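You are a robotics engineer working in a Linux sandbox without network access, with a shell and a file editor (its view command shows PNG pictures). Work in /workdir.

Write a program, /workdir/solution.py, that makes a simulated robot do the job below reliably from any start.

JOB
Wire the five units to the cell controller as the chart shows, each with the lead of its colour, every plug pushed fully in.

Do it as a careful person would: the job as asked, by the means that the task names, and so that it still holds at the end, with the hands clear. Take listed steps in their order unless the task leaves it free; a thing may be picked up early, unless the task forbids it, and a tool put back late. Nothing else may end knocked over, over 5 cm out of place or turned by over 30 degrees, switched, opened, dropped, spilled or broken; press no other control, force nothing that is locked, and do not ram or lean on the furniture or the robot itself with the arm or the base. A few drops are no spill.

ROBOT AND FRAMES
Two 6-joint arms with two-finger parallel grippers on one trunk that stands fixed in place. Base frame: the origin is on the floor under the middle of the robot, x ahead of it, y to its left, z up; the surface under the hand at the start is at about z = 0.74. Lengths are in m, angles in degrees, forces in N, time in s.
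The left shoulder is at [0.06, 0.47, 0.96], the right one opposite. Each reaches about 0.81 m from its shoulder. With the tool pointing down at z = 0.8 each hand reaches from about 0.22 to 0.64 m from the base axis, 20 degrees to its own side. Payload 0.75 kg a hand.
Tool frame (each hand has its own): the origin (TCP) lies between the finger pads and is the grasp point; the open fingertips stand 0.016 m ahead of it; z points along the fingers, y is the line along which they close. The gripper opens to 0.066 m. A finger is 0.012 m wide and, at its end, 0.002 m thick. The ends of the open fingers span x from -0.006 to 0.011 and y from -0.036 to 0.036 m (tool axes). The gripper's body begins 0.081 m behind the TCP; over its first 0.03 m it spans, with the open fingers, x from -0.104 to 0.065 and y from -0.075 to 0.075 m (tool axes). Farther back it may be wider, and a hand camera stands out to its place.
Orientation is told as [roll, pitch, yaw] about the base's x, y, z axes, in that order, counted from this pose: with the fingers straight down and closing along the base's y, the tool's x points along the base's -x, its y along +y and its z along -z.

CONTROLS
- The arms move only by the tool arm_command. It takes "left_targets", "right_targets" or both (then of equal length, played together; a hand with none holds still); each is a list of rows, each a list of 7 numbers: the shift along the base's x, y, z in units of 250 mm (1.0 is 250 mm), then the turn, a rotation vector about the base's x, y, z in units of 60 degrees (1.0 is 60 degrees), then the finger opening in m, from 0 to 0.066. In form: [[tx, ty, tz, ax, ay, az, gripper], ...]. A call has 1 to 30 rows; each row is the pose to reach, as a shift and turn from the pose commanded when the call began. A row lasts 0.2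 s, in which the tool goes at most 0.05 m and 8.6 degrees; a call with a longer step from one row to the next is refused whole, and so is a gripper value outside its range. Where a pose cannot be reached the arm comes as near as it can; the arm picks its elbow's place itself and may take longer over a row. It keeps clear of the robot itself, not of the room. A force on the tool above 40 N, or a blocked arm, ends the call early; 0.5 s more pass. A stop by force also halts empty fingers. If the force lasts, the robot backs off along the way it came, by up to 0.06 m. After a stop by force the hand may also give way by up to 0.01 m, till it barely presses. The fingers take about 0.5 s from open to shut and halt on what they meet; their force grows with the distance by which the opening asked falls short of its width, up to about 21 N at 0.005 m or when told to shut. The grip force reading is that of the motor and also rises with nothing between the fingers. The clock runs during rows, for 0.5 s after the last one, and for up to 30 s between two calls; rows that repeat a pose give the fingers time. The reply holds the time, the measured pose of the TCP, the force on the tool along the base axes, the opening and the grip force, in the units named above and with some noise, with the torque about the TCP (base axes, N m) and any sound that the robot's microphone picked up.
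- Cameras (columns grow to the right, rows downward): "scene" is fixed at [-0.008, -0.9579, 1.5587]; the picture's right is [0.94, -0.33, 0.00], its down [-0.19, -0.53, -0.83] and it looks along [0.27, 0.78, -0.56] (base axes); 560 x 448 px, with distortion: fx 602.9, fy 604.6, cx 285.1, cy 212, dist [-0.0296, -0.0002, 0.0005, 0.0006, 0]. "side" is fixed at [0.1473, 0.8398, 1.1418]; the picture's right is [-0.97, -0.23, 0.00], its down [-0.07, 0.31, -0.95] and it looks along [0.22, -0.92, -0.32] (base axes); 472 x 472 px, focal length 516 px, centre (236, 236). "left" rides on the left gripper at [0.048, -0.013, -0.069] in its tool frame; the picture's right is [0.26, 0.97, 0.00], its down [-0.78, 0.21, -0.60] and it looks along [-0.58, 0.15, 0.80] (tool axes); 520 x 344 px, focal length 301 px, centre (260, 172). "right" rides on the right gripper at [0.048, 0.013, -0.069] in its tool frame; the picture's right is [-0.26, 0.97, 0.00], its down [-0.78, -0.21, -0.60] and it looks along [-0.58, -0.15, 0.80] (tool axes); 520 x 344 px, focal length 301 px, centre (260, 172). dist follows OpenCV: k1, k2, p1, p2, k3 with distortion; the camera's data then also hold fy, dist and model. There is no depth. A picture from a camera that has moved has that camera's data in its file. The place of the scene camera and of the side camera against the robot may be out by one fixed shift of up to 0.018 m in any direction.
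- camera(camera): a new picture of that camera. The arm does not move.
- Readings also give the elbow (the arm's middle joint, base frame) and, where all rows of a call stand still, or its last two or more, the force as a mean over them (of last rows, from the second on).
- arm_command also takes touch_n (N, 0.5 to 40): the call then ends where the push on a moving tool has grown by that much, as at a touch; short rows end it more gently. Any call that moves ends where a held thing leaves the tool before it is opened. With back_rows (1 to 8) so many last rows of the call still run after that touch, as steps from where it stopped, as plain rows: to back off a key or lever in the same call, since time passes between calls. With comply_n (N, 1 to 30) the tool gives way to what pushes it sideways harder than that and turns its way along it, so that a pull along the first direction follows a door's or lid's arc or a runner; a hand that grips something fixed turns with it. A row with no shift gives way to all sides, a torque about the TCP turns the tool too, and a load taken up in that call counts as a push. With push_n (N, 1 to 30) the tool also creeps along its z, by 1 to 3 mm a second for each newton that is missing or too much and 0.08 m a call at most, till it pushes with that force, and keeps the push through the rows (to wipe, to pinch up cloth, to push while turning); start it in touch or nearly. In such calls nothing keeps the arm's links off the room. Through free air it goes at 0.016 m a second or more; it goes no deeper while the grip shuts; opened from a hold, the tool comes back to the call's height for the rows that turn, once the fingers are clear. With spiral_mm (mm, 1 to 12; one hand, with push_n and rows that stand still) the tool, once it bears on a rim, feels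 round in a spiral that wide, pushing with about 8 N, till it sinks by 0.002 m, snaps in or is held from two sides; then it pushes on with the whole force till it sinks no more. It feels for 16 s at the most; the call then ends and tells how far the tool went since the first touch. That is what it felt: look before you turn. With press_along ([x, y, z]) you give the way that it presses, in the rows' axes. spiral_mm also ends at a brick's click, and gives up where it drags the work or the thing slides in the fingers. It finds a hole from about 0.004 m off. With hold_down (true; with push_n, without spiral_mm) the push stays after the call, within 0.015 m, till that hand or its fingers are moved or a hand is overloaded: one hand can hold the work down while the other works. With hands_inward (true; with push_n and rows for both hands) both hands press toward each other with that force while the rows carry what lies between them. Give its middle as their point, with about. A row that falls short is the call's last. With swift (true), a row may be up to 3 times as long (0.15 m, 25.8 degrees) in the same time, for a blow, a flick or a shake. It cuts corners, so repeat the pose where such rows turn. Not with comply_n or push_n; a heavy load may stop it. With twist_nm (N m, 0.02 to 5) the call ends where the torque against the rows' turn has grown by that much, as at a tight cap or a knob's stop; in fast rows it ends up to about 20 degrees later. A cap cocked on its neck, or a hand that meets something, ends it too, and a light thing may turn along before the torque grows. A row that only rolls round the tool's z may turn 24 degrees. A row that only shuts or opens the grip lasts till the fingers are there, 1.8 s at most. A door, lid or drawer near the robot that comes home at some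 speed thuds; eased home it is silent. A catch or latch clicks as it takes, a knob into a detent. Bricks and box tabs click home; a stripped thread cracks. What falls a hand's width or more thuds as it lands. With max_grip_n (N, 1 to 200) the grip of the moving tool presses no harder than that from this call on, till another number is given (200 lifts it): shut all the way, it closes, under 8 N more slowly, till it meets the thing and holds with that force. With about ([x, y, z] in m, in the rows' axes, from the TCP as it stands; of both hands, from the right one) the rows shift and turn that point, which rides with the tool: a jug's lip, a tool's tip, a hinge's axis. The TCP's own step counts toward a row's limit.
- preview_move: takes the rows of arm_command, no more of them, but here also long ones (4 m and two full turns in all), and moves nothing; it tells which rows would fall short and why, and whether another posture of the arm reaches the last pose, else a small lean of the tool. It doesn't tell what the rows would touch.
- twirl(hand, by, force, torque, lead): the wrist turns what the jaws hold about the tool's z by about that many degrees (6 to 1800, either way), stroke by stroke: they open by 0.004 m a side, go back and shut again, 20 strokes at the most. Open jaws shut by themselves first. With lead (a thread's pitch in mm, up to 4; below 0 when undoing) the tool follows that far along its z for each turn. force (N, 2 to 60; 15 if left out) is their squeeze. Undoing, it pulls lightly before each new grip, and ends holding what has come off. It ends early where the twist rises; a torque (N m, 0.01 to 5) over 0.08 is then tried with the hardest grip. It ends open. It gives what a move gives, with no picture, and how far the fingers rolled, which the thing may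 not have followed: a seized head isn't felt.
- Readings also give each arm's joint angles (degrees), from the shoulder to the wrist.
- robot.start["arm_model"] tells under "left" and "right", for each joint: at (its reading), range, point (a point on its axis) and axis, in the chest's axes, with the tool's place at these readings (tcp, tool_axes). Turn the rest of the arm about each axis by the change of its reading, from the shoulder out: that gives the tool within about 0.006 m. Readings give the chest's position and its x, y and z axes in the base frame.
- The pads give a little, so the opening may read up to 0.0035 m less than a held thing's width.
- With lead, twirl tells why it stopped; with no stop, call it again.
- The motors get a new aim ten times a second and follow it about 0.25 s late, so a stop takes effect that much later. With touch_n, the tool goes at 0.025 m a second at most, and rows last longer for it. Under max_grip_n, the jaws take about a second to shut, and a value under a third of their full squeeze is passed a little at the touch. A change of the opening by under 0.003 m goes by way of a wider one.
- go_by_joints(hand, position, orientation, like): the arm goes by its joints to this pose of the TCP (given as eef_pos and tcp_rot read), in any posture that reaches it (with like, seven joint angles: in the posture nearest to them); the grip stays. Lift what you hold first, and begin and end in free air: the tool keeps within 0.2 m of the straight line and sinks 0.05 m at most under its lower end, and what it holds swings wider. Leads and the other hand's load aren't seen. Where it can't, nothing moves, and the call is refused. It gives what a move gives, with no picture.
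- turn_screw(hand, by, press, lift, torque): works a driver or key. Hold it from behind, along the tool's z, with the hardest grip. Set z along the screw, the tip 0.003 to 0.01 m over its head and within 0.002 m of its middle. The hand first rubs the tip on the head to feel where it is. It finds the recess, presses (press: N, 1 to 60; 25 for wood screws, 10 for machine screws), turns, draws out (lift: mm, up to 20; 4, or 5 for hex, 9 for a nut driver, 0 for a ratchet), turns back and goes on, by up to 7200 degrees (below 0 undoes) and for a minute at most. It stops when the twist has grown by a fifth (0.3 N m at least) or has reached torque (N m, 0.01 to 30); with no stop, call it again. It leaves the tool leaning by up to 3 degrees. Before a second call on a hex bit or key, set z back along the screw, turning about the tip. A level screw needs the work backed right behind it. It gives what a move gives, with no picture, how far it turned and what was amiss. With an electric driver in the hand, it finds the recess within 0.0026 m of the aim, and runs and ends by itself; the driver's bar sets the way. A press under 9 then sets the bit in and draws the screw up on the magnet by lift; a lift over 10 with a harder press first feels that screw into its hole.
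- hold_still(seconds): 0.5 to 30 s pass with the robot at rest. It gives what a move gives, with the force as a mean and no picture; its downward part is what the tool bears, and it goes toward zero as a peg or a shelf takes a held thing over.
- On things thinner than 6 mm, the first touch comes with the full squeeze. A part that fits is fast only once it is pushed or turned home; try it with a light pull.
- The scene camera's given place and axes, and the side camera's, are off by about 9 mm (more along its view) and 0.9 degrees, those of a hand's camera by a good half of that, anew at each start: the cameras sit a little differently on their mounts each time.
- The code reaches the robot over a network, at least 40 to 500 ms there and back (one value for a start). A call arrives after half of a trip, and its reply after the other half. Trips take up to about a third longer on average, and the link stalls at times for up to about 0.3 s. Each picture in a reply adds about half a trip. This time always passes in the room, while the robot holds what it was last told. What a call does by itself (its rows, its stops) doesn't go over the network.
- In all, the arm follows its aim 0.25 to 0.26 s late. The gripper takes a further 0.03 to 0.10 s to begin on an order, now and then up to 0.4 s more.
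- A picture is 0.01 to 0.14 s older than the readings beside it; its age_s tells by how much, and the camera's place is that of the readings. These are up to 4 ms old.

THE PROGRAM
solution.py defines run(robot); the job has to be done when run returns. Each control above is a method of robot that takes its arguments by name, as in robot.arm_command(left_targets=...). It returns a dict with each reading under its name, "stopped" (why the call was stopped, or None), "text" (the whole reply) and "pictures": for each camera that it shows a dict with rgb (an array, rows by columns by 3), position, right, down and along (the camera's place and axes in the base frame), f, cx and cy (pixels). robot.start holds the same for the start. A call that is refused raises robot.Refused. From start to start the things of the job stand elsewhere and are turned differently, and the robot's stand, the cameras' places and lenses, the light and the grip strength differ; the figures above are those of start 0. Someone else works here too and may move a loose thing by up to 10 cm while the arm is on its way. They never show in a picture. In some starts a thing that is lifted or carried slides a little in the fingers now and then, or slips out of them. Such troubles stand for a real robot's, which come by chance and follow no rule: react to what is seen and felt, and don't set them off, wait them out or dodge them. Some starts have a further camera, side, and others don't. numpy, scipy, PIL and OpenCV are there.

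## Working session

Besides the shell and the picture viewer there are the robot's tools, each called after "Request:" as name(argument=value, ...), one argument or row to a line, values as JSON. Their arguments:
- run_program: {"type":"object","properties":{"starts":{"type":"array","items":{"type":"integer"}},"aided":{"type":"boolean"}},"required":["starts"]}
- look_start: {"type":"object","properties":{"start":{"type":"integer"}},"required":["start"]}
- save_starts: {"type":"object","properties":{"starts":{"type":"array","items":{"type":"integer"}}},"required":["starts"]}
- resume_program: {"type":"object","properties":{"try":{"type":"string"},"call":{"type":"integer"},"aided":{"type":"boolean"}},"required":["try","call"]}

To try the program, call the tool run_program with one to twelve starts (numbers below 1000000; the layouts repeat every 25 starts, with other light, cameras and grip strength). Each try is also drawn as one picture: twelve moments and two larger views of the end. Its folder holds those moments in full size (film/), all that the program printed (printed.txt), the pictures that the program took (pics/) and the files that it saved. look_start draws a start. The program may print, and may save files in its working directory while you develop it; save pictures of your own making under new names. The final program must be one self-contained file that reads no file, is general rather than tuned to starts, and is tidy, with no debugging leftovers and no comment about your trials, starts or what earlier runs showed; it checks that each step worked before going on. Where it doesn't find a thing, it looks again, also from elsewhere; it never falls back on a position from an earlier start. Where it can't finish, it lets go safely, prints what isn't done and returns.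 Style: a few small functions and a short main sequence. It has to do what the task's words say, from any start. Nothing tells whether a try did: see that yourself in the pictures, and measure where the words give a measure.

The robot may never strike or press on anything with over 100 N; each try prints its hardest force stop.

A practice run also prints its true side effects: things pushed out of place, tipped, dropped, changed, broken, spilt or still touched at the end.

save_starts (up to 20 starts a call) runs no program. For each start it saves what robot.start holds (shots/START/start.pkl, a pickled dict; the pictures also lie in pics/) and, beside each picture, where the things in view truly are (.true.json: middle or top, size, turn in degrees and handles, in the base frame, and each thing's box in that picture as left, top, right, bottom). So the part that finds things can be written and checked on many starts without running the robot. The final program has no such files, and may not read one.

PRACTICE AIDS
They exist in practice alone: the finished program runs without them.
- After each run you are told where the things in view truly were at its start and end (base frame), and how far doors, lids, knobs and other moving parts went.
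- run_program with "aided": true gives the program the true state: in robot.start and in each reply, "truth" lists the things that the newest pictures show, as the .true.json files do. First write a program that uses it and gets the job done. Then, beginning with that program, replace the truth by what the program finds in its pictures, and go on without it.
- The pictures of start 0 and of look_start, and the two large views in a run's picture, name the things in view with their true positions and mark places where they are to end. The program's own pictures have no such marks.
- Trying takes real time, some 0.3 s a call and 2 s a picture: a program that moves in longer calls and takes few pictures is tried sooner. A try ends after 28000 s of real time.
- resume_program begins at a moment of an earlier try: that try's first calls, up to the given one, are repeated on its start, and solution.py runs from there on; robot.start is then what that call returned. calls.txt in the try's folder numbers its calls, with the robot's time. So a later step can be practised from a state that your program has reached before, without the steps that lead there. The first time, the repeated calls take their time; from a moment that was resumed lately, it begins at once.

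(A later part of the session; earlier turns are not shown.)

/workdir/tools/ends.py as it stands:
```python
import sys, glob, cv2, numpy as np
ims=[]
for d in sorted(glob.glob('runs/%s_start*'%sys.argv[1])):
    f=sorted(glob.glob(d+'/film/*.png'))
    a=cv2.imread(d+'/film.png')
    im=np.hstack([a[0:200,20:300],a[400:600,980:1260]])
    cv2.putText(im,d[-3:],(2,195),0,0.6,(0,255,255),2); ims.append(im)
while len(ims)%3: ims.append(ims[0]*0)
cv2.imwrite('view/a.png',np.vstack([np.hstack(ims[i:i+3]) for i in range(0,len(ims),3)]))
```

View /workdir/view/a.png

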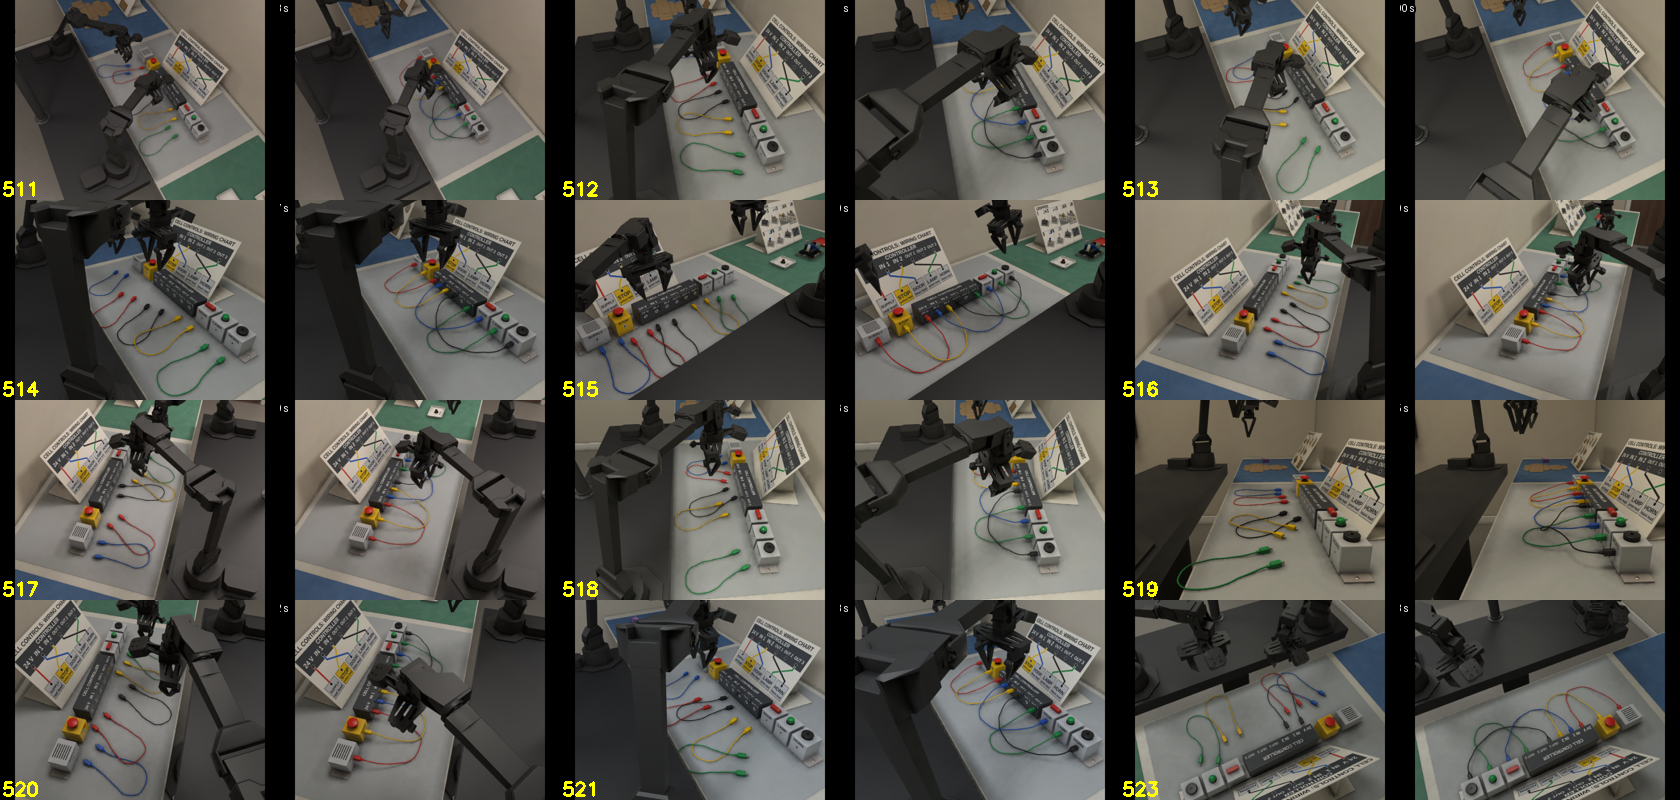

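View /workdir/runs/041_start519/film.png

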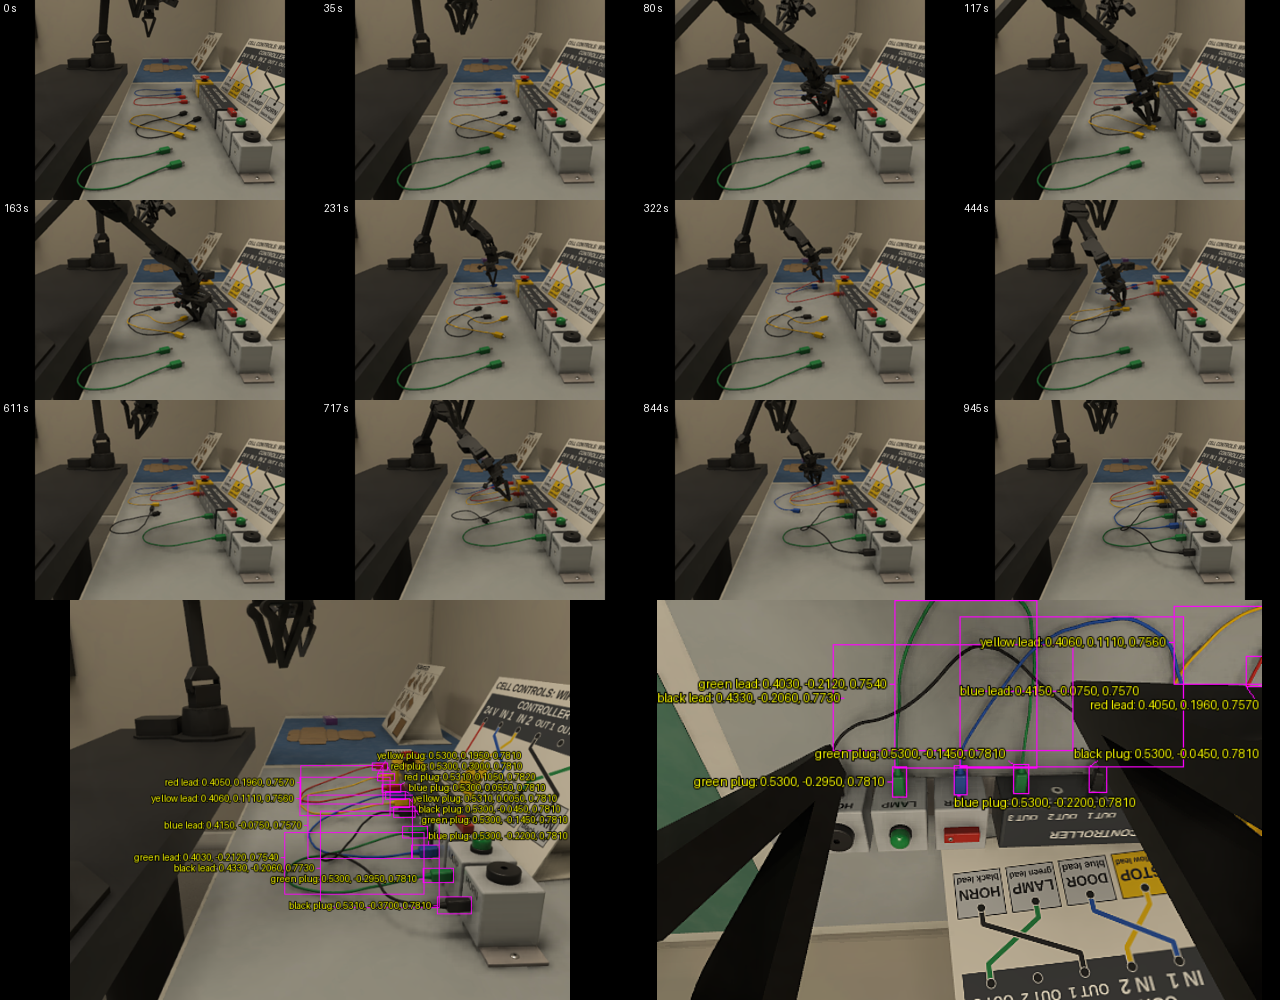

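Request:
run_program(
  starts=[524,547,572,537,528,534,529,527,544,538],
)

```text
start 524: the program ran to its end; ended at 1026 s after 698 calls; force stops 0; side effects: none; picture: runs/042_start524/film.png
truly, at the start (base frame, m): blue lead middle [0.268, 0.22, 0.743]; blue plug middle [0.346, 0.33, 0.748], turned -44.0 degrees; blue plug middle [0.392, 0.277, 0.747], turned -52.0 degrees; red lead middle [0.309, 0.235, 0.743]; red plug middle [0.443, 0.211, 0.747], turned -116.0 degrees; red plug middle [0.413, 0.147, 0.747], turned -113.0 degrees; black lead middle [0.369, -0.017, 0.743]; black plug middle [0.492, 0.039, 0.747], turned -85.0 degrees; black plug middle [0.504, -0.031, 0.747], turned -81.0 degrees; yellow lead middle [0.316, -0.042, 0.744]; yellow plug middle [0.447, -0.08, 0.747], turned -120.0 degrees; yellow plug middle [0.411, -0.14, 0.747], turned -119.0 degrees; green lead middle [0.385, -0.17, 0.743]; green plug middle [0.517, -0.201, 0.747], turned -119.0 degrees; green plug middle [0.485, -0.264, 0.747], turned -119.0 degrees
truly, at the end (base frame, m): blue lead middle [0.414, -0.029, 0.758]; blue plug middle [0.531, 0.105, 0.781], turned -90.0 degrees; blue plug middle [0.53, -0.17, 0.781], turned -89.0 degrees; red lead middle [0.405, 0.259, 0.755]; red plug middle [0.53, 0.35, 0.781], turned -91.0 degrees; red plug middle [0.53, 0.155, 0.781], turned -90.0 degrees; black lead middle [0.426, -0.16, 0.759]; black plug middle [0.531, 0.004, 0.782], turned -88.0 degrees; black plug middle [0.531, -0.32, 0.782], turned -90.0 degrees; yellow lead middle [0.405, 0.142, 0.756]; yellow plug middle [0.53, 0.245, 0.781], turned -90.0 degrees; yellow plug middle [0.53, 0.055, 0.781], turned -91.0 degrees; green lead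 middle [0.403, -0.181, 0.754]; green plug middle [0.53, -0.095, 0.782], turned -89.0 degrees; green plug middle [0.53, -0.245, 0.781], turned -89.0 degrees
truly, parts that move: brown mailer right inner wall turns from 90 (shut) to 0 (open) degrees: 0 at the start, 0 to 0 on the way, 0 at the end
A step failed: the yellow plug could not be gripped
A step failed: the yellow plug could not be gripped
A step failed: the yellow plug could not be gripped
A step failed: the yellow plug had to be moved by its lead

start 547: the program ran to its end; ended at 864 s after 593 calls; force stops 0; side effects: none; picture: runs/042_start547/film.png
truly, at the start (base frame, m): blue lead middle [0.278, 0.138, 0.743]; blue plug middle [0.369, 0.239, 0.747], turned -57.0 degrees; blue plug middle [0.407, 0.18, 0.747], turned -57.0 degrees; red lead middle [0.362, 0.101, 0.743]; red plug middle [0.498, 0.093, 0.747], turned -108.0 degrees; red plug middle [0.476, 0.027, 0.747], turned -108.0 degrees; black lead middle [0.369, -0.056, 0.743]; black plug middle [0.5, -0.017, 0.747], turned -88.0 degrees; black plug middle [0.502, -0.087, 0.747], turned -88.0 degrees; yellow lead middle [0.29, -0.164, 0.743]; yellow plug middle [0.426, -0.166, 0.747], turned -106.0 degrees; yellow plug middle [0.407, -0.233, 0.747], turned -106.0 degrees; green lead middle [0.386, -0.447, 0.743]; green plug middle [0.47, -0.34, 0.747], turned -53.0 degrees; green plug middle [0.512, -0.396, 0.747], turned -53.0 degrees
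truly, at the end (base frame, m): blue lead middle [0.415, -0.13, 0.757]; blue plug middle [0.531, 0.005, 0.782], turned -91.0 degrees; blue plug middle [0.53, -0.27, 0.781], turned -90.0 degrees; red lead middle [0.417, 0.142, 0.762]; red plug middle [0.531, 0.25, 0.782], turned 90.0 degrees; red plug middle [0.531, 0.055, 0.782], turned -90.0 degrees; black lead middle [0.426, -0.256, 0.758]; black plug middle [0.531, -0.095, 0.782], turned -90.0 degrees; black plug middle [0.53, -0.42, 0.781], turned -90.0 degrees; yellow lead middle [0.405, 0.06, 0.756]; yellow plug middle [0.531, 0.145, 0.781], turned -90.0 degrees; yellow plug middle [0.53, -0.045, 0.781], turned -90.0 degrees; green lead middle [0.403, -0.264, 0.753]; green plug middle [0.53, -0.195, 0.781], turned -90.0 degrees; green plug middle [0.53, -0.345, 0.781], turned -90.0 degrees
truly, parts that move: brown mailer right inner wall turns from 90 (shut) to 0 (open) degrees: 0 at the start, 0 to 0 on the way, 0 at the end

start 572: the program ran to its end; ended at 865 s after 607 calls; force stops 0; side effects: none; picture: runs/042_start572/film.png
truly, at the start (base frame, m): blue lead middle [0.278, 0.138, 0.743]; blue plug middle [0.369, 0.239, 0.747], turned -57.0 degrees; blue plug middle [0.407, 0.18, 0.747], turned -57.0 degrees; red lead middle [0.362, 0.101, 0.743]; red plug middle [0.498, 0.093, 0.747], turned -108.0 degrees; red plug middle [0.476, 0.027, 0.747], turned -108.0 degrees; black lead middle [0.369, -0.056, 0.743]; black plug middle [0.5, -0.017, 0.747], turned -88.0 degrees; black plug middle [0.502, -0.087, 0.747], turned -88.0 degrees; yellow lead middle [0.29, -0.164, 0.743]; yellow plug middle [0.426, -0.166, 0.747], turned -106.0 degrees; yellow plug middle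 [0.407, -0.233, 0.747], turned -106.0 degrees; green lead middle [0.386, -0.447, 0.743]; green plug middle [0.47, -0.34, 0.747], turned -53.0 degrees; green plug middle [0.512, -0.396, 0.747], turned -53.0 degrees; wiring chart middle [0.749, -0.083, 0.873], turned -88.0 degrees
truly, at the end (base frame, m): blue lead middle [0.414, -0.132, 0.757]; blue plug middle [0.531, 0.005, 0.782], turned -90.0 degrees; blue plug middle [0.53, -0.27, 0.781], turned -90.0 degrees; red lead middle [0.419, 0.155, 0.76]; red plug middle [0.531, 0.25, 0.782], turned 90.0 degrees; red plug middle [0.531, 0.055, 0.781], turned -90.0 degrees; black lead middle [0.426, -0.256, 0.759]; black plug middle [0.531, -0.095, 0.782], turned -90.0 degrees; black plug middle [0.53, -0.42, 0.781], turned -89.0 degrees; yellow lead middle [0.405, 0.042, 0.755]; yellow plug middle [0.531, 0.145, 0.781], turned -90.0 degrees; yellow plug middle [0.53, -0.045, 0.781], turned -90.0 degrees; green lead middle [0.403, -0.265, 0.754]; green plug middle [0.53, -0.195, 0.781], turned -89.0 degrees; green plug middle [0.53, -0.345, 0.781], turned -90.0 degrees
truly, parts that move: brown mailer right inner wall turns from 90 (shut) to 0 (open) degrees: 0 at the start, 0 to 0 on the way, 0 at the end

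start 537: the program ran to its end; ended at 930 s after 652 calls; force stops 0; side effects: none; picture: runs/042_start537/film.png
truly, at the start (base frame, m): blue lead middle [0.338, 0.42, 0.743]; blue plug middle [0.474, 0.421, 0.747], turned -105.0 degrees; blue plug middle [0.457, 0.353, 0.747], turned -105.0 degrees; red lead middle [0.304, 0.102, 0.743]; red plug middle [0.418, 0.176, 0.747], turned -72.0 degrees; red plug middle [0.44, 0.11, 0.747], turned -72.0 degrees; black lead middle [0.326, -0.015, 0.743]; black plug middle [0.447, 0.048, 0.747], turned -77.0 degrees; black plug middle [0.461, -0.019, 0.747], turned -81.0 degrees; yellow lead middle [0.305, -0.106, 0.743]; yellow plug middle [0.441, -0.118, 0.747], turned -107.0 degrees; yellow plug middle [0.418, -0.183, 0.747], turned -110.0 degrees; green lead middle [0.294, -0.26, 0.743]; green plug middle [0.427, -0.287, 0.747], turned -116.0 degrees; green plug middle [0.396, -0.35, 0.747], turned -116.0 degrees
truly, at the end (base frame, m): blue lead middle [0.365, -0.025, 0.756]; blue plug middle [0.48, 0.105, 0.781], turned -91.0 degrees; blue plug middle [0.48, -0.17, 0.781], turned -90.0 degrees; red lead middle [0.355, 0.259, 0.757]; red plug middle [0.48, 0.35, 0.781], turned -91.0 degrees; red plug middle [0.481, 0.155, 0.782], turned -90.0 degrees; black lead middle [0.383, -0.158, 0.772]; black plug middle [0.481, 0.005, 0.782], turned 90.0 degrees; black plug middle [0.48, -0.32, 0.781], turned 90.0 degrees; yellow lead middle [0.36, 0.169, 0.755]; yellow plug middle [0.481, 0.245, 0.782], turned -91.0 degrees; yellow plug middle [0.48, 0.055, 0.781], turned -91.0 degrees; green lead middle [0.353, -0.164, 0.754]; green plug middle [0.48, -0.095, 0.781], turned -90.0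 degrees; green plug middle [0.48, -0.245, 0.781], turned -90.0 degrees
truly, parts that move: brown mailer right inner wall turns from 90 (shut) to 0 (open) degrees: 0 at the start, 0 to 0 on the way, 0 at the end
A step failed: the yellow plug could not be gripped

start 528: the program ran to its end; ended at 702 s after 532 calls; force stops 0; side effects: none; picture: runs/042_start528/film.png
truly, at the start (base frame, m): blue lead middle [0.31, 0.21, 0.744]; blue plug middle [0.429, 0.275, 0.747], turned -76.0 degrees; blue plug middle [0.446, 0.208, 0.747], turned -78.0 degrees; red lead middle [0.336, 0.151, 0.743]; red plug middle [0.468, 0.116, 0.747], turned -120.0 degrees; red plug middle [0.432, 0.055, 0.747], turned -119.0 degrees; black lead middle [0.385, -0.117, 0.744]; black plug middle [0.499, -0.047, 0.747], turned -71.0 degrees; black plug middle [0.521, -0.113, 0.747], turned -71.0 degrees; yellow lead middle [0.275, -0.107, 0.742]; yellow plug middle [0.406, -0.07, 0.747], turned -89.0 degrees; yellow plug middle [0.407, -0.14, 0.747], turned -89.0 degrees; green lead middle [0.338, -0.448, 0.743]; green plug middle [0.422, -0.34, 0.747], turned -53.0 degrees; green plug middle [0.464, -0.397, 0.747], turned -53.0 degrees
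truly, at the end (base frame, m): blue lead middle [0.415, -0.124, 0.757]; blue plug middle [0.531, 0.005, 0.781], turned -91.0 degrees; blue plug middle [0.53, -0.27, 0.781], turned -90.0 degrees; red lead middle [0.405, 0.146, 0.757]; red plug middle [0.53, 0.25, 0.782], turned -90.0 degrees; red plug middle [0.531, 0.055, 0.781], turned -90.0 degrees; black lead middle [0.432, -0.252, 0.772]; black plug middle [0.531, -0.095, 0.782], turned 90.0 degrees; black plug middle [0.531, -0.42, 0.781], turned 90.0 degrees; yellow lead middle [0.405, 0.057, 0.755]; yellow plug middle [0.53, 0.145, 0.782], turned -90.0 degrees; yellow plug middle [0.53, -0.045, 0.781], turned -90.0 degrees; green lead middle [0.402, -0.265, 0.754]; green plug middle [0.53, -0.195, 0.781], turned -89.0 degrees; green plug middle [0.53, -0.345, 0.781], turned -89.0 degrees
A step failed: the yellow plug could not be gripped
A step failed: the black plug was out of reach

start 534: the program ran to its end; ended at 950 s after 613 calls; force stops 1, the hardest at 40 N; side effects: none; picture: runs/042_start534/film.png
truly, at the start (base frame, m): blue lead middle [0.293, 0.323, 0.743]; blue plug middle [0.396, 0.413, 0.747], turned -65.0 degrees; blue plug middle [0.426, 0.349, 0.747], turned -66.0 degrees; red lead middle [0.288, 0.249, 0.743]; red plug middle [0.423, 0.231, 0.747], turned -111.0 degrees; red plug middle [0.397, 0.166, 0.747], turned -112.0 degrees; black lead middle [0.276, 0.002, 0.744]; black plug middle [0.381, 0.09, 0.747], turned -66.0 degrees; black plug middle [0.409, 0.025, 0.748], turned -64.0 degrees; yellow lead middle [0.278, -0.025, 0.743]; yellow plug middle [0.42, -0.021, 0.747], turned -104.0 degrees; yellow plug middle [0.39, -0.087, 0.747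], turned -97.0 degrees; green lead middle [0.284, -0.167, 0.743]; green plug middle [0.42, -0.176, 0.747], turned -109.0 degrees; green plug middle [0.397, -0.242, 0.747], turned -109.0 degrees; wiring chart middle [0.717, 0.11, 0.873], turned -96.0 degrees
truly, at the end (base frame, m): blue lead middle [0.365, 0.02, 0.758]; blue plug middle [0.48, 0.155, 0.781], turned -140.0 degrees; blue plug middle [0.48, -0.119, 0.782], turned -94.0 degrees; red lead middle [0.355, 0.309, 0.755]; red plug middle [0.48, 0.4, 0.781], turned -90.0 degrees; red plug middle [0.48, 0.205, 0.781], turned -90.0 degrees; black lead middle [0.376, -0.109, 0.759]; black plug middle [0.48, 0.055, 0.782], turned -90.0 degrees; black plug middle [0.481, -0.27, 0.782], turned -90.0 degrees; yellow lead middle [0.355, 0.193, 0.755]; yellow plug middle [0.48, 0.295, 0.781], turned -90.0 degrees; yellow plug middle [0.48, 0.105, 0.781], turned -90.0 degrees; green lead middle [0.354, -0.12, 0.753]; green plug middle [0.48, -0.045, 0.781], turned -90.0 degrees; green plug middle [0.48, -0.195, 0.781], turned -90.0 degrees
truly, parts that move: brown mailer right inner wall turns from 90 (shut) to 0 (open) degrees: 0 at the start, 0 to 0 on the way, 0 at the end
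A step failed: the black plug could not be gripped

start 529: the program ran to its end; ended at 929 s after 611 calls; force stops 0; side effects: none; picture: runs/042_start529/film.png
truly, at the start (base frame, m): blue lead middle [0.345, 0.177, 0.743]; blue plug middle [0.443, 0.272, 0.747], turned -63.0 degrees; blue plug middle [0.477, 0.211, 0.748], turned -62.0 degrees; red lead middle [0.354, 0.148, 0.743]; red plug middle [0.49, 0.152, 0.747], turned -102.0 degrees; red plug middle [0.474, 0.083, 0.747], turned -102.0 degrees; black lead middle [0.32, -0.049, 0.743]; black plug middle [0.455, -0.03, 0.747], turned -97.0 degrees; black plug middle [0.447, -0.1, 0.747], turned -97.0 degrees; yellow lead middle [0.332, -0.197, 0.743]; yellow plug middle [0.455, -0.14, 0.747], turned -80.0 degrees; yellow plug middle [0.467, -0.209, 0.748], turned -79.0 degrees; green lead middle [0.37, -0.264, 0.743]; green plug middle [0.505, -0.284, 0.747], turned -114.0 degrees; green plug middle [0.476, -0.348, 0.747], turned -113.0 degrees
truly, at the end (base frame, m): blue lead middle [0.414, -0.079, 0.756]; blue plug middle [0.53, 0.055, 0.781], turned -90.0 degrees; blue plug middle [0.53, -0.22, 0.781], turned -90.0 degrees; red lead middle [0.405, 0.209, 0.755]; red plug middle [0.53, 0.301, 0.781], turned -91.0 degrees; red plug middle [0.53, 0.105, 0.781], turned -91.0 degrees; black lead middle [0.426, -0.207, 0.759]; black plug middle [0.531, -0.045, 0.782], turned -89.0 degrees; black plug middle [0.531, -0.37, 0.781], turned -90.0 degrees; yellow lead middle [0.406, 0.087, 0.756]; yellow plug middle [0.53, 0.195, 0.781], turned -90.0 degrees; yellow plug middle [0.53, 0.005, 0.781], turned 85.0 degrees; green lead middle [0.403, -0.214, 0.754]; green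 plug middle [0.53, -0.145, 0.781], turned -89.0 degrees; green plug middle [0.53, -0.295, 0.781], turned -89.0 degrees
truly, parts that move: brown mailer right inner wall turns from 90 (shut) to 0 (open) degrees: 0 at the start, 0 to 0 on the way, 0 at the end

start 527: the program ran to its end; ended at 989 s after 621 calls; force stops 1, the hardest at 40 N; side effects: none; picture: runs/042_start527/film.png
truly, at the start (base frame, m): blue lead middle [0.273, 0.205, 0.743]; blue plug middle [0.378, 0.292, 0.747], turned -64.0 degrees; blue plug middle [0.407, 0.227, 0.747], turned -66.0 degrees; red lead middle [0.298, 0.117, 0.744]; red plug middle [0.446, 0.175, 0.747], turned -79.0 degrees; red plug middle [0.406, 0.101, 0.747], turned -69.0 degrees; black lead middle [0.35, 0.016, 0.743]; black plug middle [0.484, 0.029, 0.747], turned -91.0 degrees; black plug middle [0.477, -0.038, 0.747], turned -104.0 degrees; yellow lead middle [0.321, -0.187, 0.743]; yellow plug middle [0.456, -0.167, 0.747], turned -97.0 degrees; yellow plug middle [0.448, -0.236, 0.747], turned -97.0 degrees; green lead middle [0.302, -0.386, 0.743]; green plug middle [0.422, -0.32, 0.747], turned -76.0 degrees; green plug middle [0.438, -0.388, 0.747], turned -76.0 degrees
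truly, at the end (base frame, m): blue lead middle [0.415, -0.075, 0.757]; blue plug middle [0.53, 0.055, 0.781], turned -90.0 degrees; blue plug middle [0.53, -0.22, 0.781], turned -89.0 degrees; red lead middle [0.405, 0.212, 0.756]; red plug middle [0.53, 0.3, 0.781], turned -91.0 degrees; red plug middle [0.53, 0.105, 0.781], turned -91.0 degrees; black lead middle [0.426, -0.206, 0.76]; black plug middle [0.53, -0.044, 0.782], turned -93.0 degrees; black plug middle [0.531, -0.37, 0.782], turned -89.0 degrees; yellow lead middle [0.405, 0.095, 0.756]; yellow plug middle [0.53, 0.195, 0.781], turned -90.0 degrees; yellow plug middle [0.53, 0.005, 0.782], turned -89.0 degrees; green lead middle [0.403, -0.214, 0.754]; green plug middle [0.53, -0.145, 0.781], turned -90.0 degrees; green plug middle [0.531, -0.295, 0.782], turned -89.0 degrees

start 544: the program ran to its end; ended at 921 s after 621 calls; force stops 0; side effects: none; picture: runs/042_start544/film.png
truly, at the start (base frame, m): blue lead middle [0.335, 0.27, 0.743]; blue plug middle [0.469, 0.295, 0.747], turned -94.0 degrees; blue plug middle [0.464, 0.225, 0.747], turned -94.0 degrees; red lead middle [0.346, 0.136, 0.743]; red plug middle [0.478, 0.173, 0.747], turned -89.0 degrees; red plug middle [0.479, 0.103, 0.747], turned -89.0 degrees; black lead middle [0.376, -0.139, 0.743]; black plug middle [0.46, -0.032, 0.748], turned -54.0 degrees; black plug middle [0.503, -0.088, 0.747], turned -53.0 degrees; yellow lead middle [0.348, -0.102, 0.743]; yellow plug middle [0.474, -0.156, 0.747], turned -127.0 degrees; yellow plug middle [0.43, -0.21, 0.747], turned -131.0 degrees; green lead middle [0.272, -0.377, 0.743]; green plug middle [0.383, -0.298, 0.747], turned -69.0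 degrees; green plug middle [0.408, -0.363, 0.747], turned -69.0 degrees
truly, at the end (base frame, m): blue lead middle [0.415, -0.075, 0.756]; blue plug middle [0.53, 0.055, 0.781], turned -91.0 degrees; blue plug middle [0.53, -0.22, 0.781], turned -90.0 degrees; red lead middle [0.405, 0.196, 0.756]; red plug middle [0.53, 0.3, 0.781], turned -90.0 degrees; red plug middle [0.531, 0.105, 0.781], turned -90.0 degrees; black lead middle [0.431, -0.207, 0.771]; black plug middle [0.53, -0.045, 0.781], turned 91.0 degrees; black plug middle [0.531, -0.37, 0.782], turned 90.0 degrees; yellow lead middle [0.407, 0.112, 0.756]; yellow plug middle [0.53, 0.195, 0.782], turned -91.0 degrees; yellow plug middle [0.53, 0.005, 0.781], turned -91.0 degrees; green lead middle [0.403, -0.212, 0.754]; green plug middle [0.53, -0.145, 0.781], turned -89.0 degrees; green plug middle [0.53, -0.295, 0.781], turned -89.0 degrees
truly, parts that move: brown mailer right inner wall turns from 90 (shut) to 0 (open) degrees: 0 at the start, 0 to 0 on the way, 0 at the end
A step failed: the yellow plug could not be gripped

start 538: the program ran to its end; ended at 782 s after 598 calls; force stops 0; side effects: none; picture: runs/042_start538/film.png
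truly, at the start (base frame, m): blue lead middle [0.356, 0.252, 0.743]; blue plug middle [0.46, 0.34, 0.747], turned -65.0 degrees; blue plug middle [0.491, 0.276, 0.747], turned -64.0 degrees; red lead middle [0.313, 0.218, 0.743]; red plug middle [0.448, 0.203, 0.748], turned -109.0 degrees; red plug middle [0.423, 0.138, 0.747], turned -111.0 degrees; black lead middle [0.373, 0.0, 0.743]; black plug middle [0.476, 0.018, 0.747], turned -62.0 degrees; black plug middle [0.509, -0.044, 0.747], turned -62.0 degrees; yellow lead middle [0.285, -0.056, 0.743]; yellow plug middle [0.419, -0.081, 0.747], turned -115.0 degrees; yellow plug middle [0.389, -0.144, 0.747], turned -115.0 degrees; green lead middle [0.343, -0.348, 0.743]; green plug middle [0.437, -0.249, 0.747], turned -58.0 degrees; green plug middle [0.474, -0.309, 0.747], turned -58.0 degrees; wiring chart middle [0.729, 0.125, 0.873], turned -93.0 degrees
truly, at the end (base frame, m): blue lead middle [0.415, -0.028, 0.758]; blue plug middle [0.531, 0.105, 0.782], turned -90.0 degrees; blue plug middle [0.531, -0.17, 0.781], turned -90.0 degrees; red lead middle [0.405, 0.246, 0.757]; red plug middle [0.531, 0.35, 0.782], turned -90.0 degrees; red plug middle [0.53, 0.155, 0.781], turned -90.0 degrees; black lead middle [0.428, -0.148, 0.76]; black plug middle [0.531, 0.005, 0.782], turned -90.0 degrees; black plug middle [0.531, -0.32, 0.782], turned -90.0 degrees; yellow lead middle [0.405, 0.143, 0.756]; yellow plug middle [0.53, 0.245, 0.781], turned -90.0 degrees; yellow plug middle [0.531, 0.055, 0.782], turned -90.0 degrees; green lead middle [0.403, -0.163, 0.754]; green plug middle [0.53, -0.095, 0.781], turned -89.0 degrees; green plug middle [0.53, -0.245, 0.781], turned -89.0 degrees
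```

```bash
cd /workdir && cmp solution.py old/final_v34.py && echo same; grep -n "^import\|^from\|open(\|imwrite\|pickle\|truth\|print(" solution.py; grep -n "#" solution.py | head -80; tail -90 solution.py
```

```text
same
7:from contextlib import suppress
8:from copy import copy
9:from functools import lru_cache
10:from itertools import islice, pairwise, permutations, product
12:import cv2
13:import numpy as np
14:from numpy.linalg import inv, norm
15:from scipy.ndimage import gaussian_filter1d, label, median_filter
16:from scipy.spatial import KDTree
17:from scipy.spatial.transform import Rotation
1861:            print("A step failed:", trouble)
1881:        print("Not done:", trouble)
22:# The equipment: middle and half width of each box, and the sockets from left to right.
33:# A plug, in its own frame: x points along the pin.
37:# The sheen on its rim makes a black plug look this much smaller.
40:# A finger's outline from the hand camera, in the tool frame and from its pad outward.
43:# The edges of that outline which are measured: the first corner of each, and a number of points.
55:# A fit to a picture that shows nothing of its model ends in one of the other errors.
59:# ---------------------------------------------------------------- geometry
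129:# ---------------------------------------------------------------- pictures
278:# ---------------------------------------------------------------- fingers
317:# ---------------------------------------------------------------- equipment
421:# ---------------------------------------------------------------- plugs
423:# Rolls and dips (degrees) at which a plug may rest on the table.
425:# A lead that passes over the black one keeps at least this share of its colour there.
657:# ---------------------------------------------------------------- chart
659:# The sheet leans back; on it, y runs to the left of its middle and z up from its lower edge.
716:# ---------------------------------------------------------------- arms
720:# Half the width of the band in which a joint's friction holds it against its motor.
724:# An arm's calibration: the bench's x, y, z and yaw, six joint offsets, the hand's shift and turn.
728:# The camera's pose on the hand is measured anew till this share of the fingers' outline fits.
921:# ---------------------------------------------------------------- planning
928:# Down at the table, a hand's camera has to stay so far ahead in the base frame to clear the robot's body.
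995:# ---------------------------------------------------------------- order of work
996:#
997:# A carried plug takes its lead over all the leads that it passes, and a plug that
998:# is taken out from inside another lead's loop hooks that lead. So a lead is only
999:# wired when no other plug lies between its sockets: those are parked first.
1119:# ---------------------------------------------------------------- looking
1121:# Places of the left hand's camera in the base frame; the right hand's are opposite.
1126:# The opening of fingers that hold a plug: at least, and at most by its faces or by its edges.
1146:        # Moves that come first: a socket, the socket beside whose plug its own is laid, and how far to the left.
1148:        # How well a sighting has to score, and the places where a close look found no plug.
1150:        # For each plugged socket: its plug's pose, how that was brought in, and how deep it is.
1152:        # A socket is listed each time its plug was moved, a step with it failed, or it was pushed again.
1443:# ---------------------------------------------------------------- handling
1445:# For one attempt after the other: where the shut fingers come down over a plug, where they
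1446:# then grip it, and their opening on the way there. A snug one passes inside a lead beside the plug.
1451:# The depth aimed at and the force, for one push after the other.
1472:        # The fingertips may be rubbing on the table.
1799:        # Moving a lead may tug at seated plugs, so each of them may need pushing anew.

def wire_one(cell):
    """Take one loose plug into its socket, or a step toward that."""
    if cell.not_home() <= 0:
        # Moving a lead may tug at seated plugs, so each of them may need pushing anew.
        cell.pushed = []
    item, socket, stop = next_job(cell)
    cost, arm, pitch, roll = cell.best_way(item.plug, socket)
    try:
        if cell.failed.count(socket) % 6 == 3:
            pull_back(cell, item)
            raise Trouble(f"the {item.colour} plug had to be moved by its lead")
        if stop is not None or cost > TOO_HARD:
            put_aside(cell, item, socket, (item.plug[1, 3] + SOCKETS[socket]) / 2 if stop is None else stop)
        else:
            bring_in(cell, item, socket, arm, pitch, roll)
    except FAULTS:
        cell.failed.append(socket)
        raise
    cell.moved.append(socket)


def recover(cell):
    """Lay down what a hand still holds, and open it."""
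    for arm in cell.arms:
        if arm.held is not None and arm.width > 0.008:
            plug = shifted(arm.tool() @ arm.held, (-0.02, 0, 0))
            spot = flat_pose(min(plug[0, 3], -0.1), plug[1, 3], PLUG_HALF, yaw_of(plug))
            move_plug(arm, plug, shifted(spot, (0, 0, 0.035)), shifted(spot, (0, 0, 0.002)), pace=0.008)
        if arm.held is not None:
            let_go(arm, OPEN)


def find_links(cell):
    """Linked leads would pull each other out of their sockets: plan the moves that free them."""
    twists = count_twists(cell)
    for sockets in [sockets for sockets in twists if twists[sockets] is None]:
        with suppress(*FAULTS):
            loosen(cell, cell.ends()[sockets[0]])
        recover(cell)
        cell.loose = []
        twists = count_twists(cell)
    for sockets, twist in twists.items():
        if twist:
            moves = untwisting(cell, sockets, twist)
            cell.untwists = cell.untwists + moves if twist > 0 else moves + cell.untwists


def wire_all(cell):
    """Plug one socket after the other; look at them all after any pop, and when nothing is left to do."""
    pops_checked, all_checked = 0, False
    for _ in range(MOST_STEPS):
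        try:
            if cell.sounds.count("pop") > pops_checked or not (cell.doubtful() or cell.empty() or all_checked):
                pops_checked = cell.sounds.count("pop")
                check_sockets(cell)
                all_checked = True
            elif cell.doubtful():
                all_checked = False
                push_again(cell, cell.doubtful()[0])
            elif cell.empty():
                all_checked = False
                wire_one(cell)
            else:
                break
        except FAULTS as trouble:
            print("A step failed:", trouble)
            recover(cell)
            if sum(arm.stops for arm in cell.arms) >= MOST_STOPS:
                break
    unwired = cell.empty() + [name for name in cell.filled if cell.depths[name] < LOOSE_DEPTH]
    if unwired:
        raise Trouble(f"no plug is fully in at {', '.join(unwired)}")


def run(robot):
    cell = Cell(robot)
    try:
        for arm in cell.arms:
            make_room(cell, arm)
            find_equipment(arm)
        cell.wiring = read_chart(cell)
        with suppress(*FAULTS):
            find_links(cell)
        wire_all(cell)
    except FAULTS as trouble:
        print("Not done:", trouble)
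    for arm in cell.arms:
        with suppress(*FAULTS):
            raise_arm(arm)
```

```bash
cd /workdir && python tools/ends.py 042 && ls runs/042_start524 && head -5 runs/042_start524/calls.txt | cut -c1-300; grep -ci "thud\|slip\|left the tool\|pop" runs/04[012]_*/calls.txt | grep -v ":0"; for d in runs/040_start50[467] runs/041_start5{11,14,17,20,21} runs/042_start5{34,27}; do echo $d; grep -i "stop" $d/calls.txt | cut -c1-200 | head -4; done
```

```text
calls.txt
film
film.png
pics
printed.txt
solution.py
1 2.7 s arm_command
2 5.5 s arm_command
3 5.7 s camera
4 7.7 s arm_command
5 7.8 s camera
runs/040_start504
runs/040_start506
runs/040_start507
runs/041_start511
runs/041_start514
runs/041_start517
runs/041_start520
runs/041_start521
runs/042_start534
runs/042_start527
```

View /workdir/view/a.png

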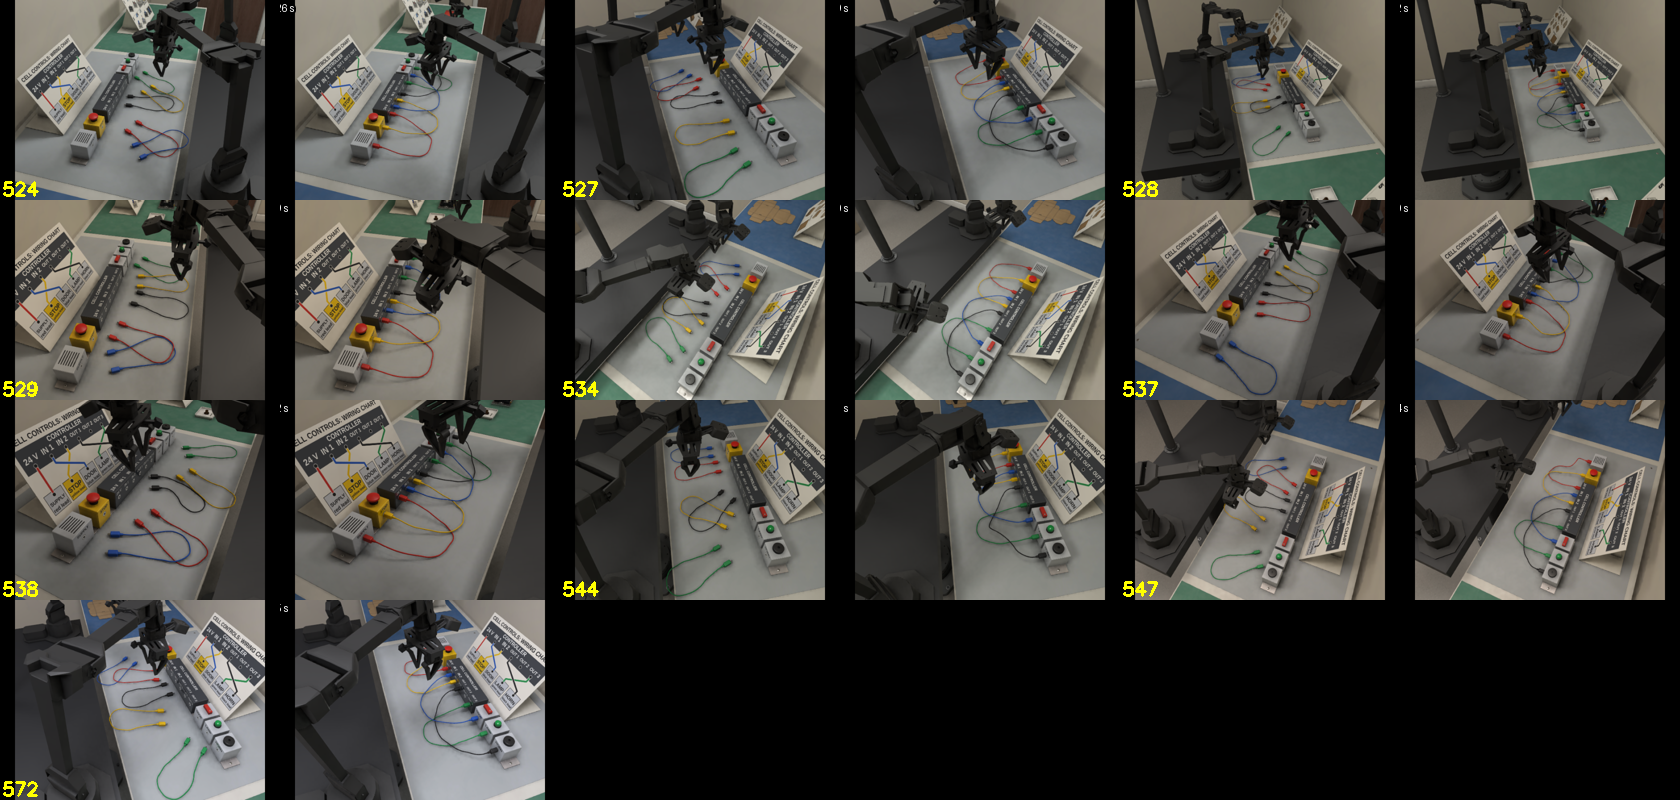

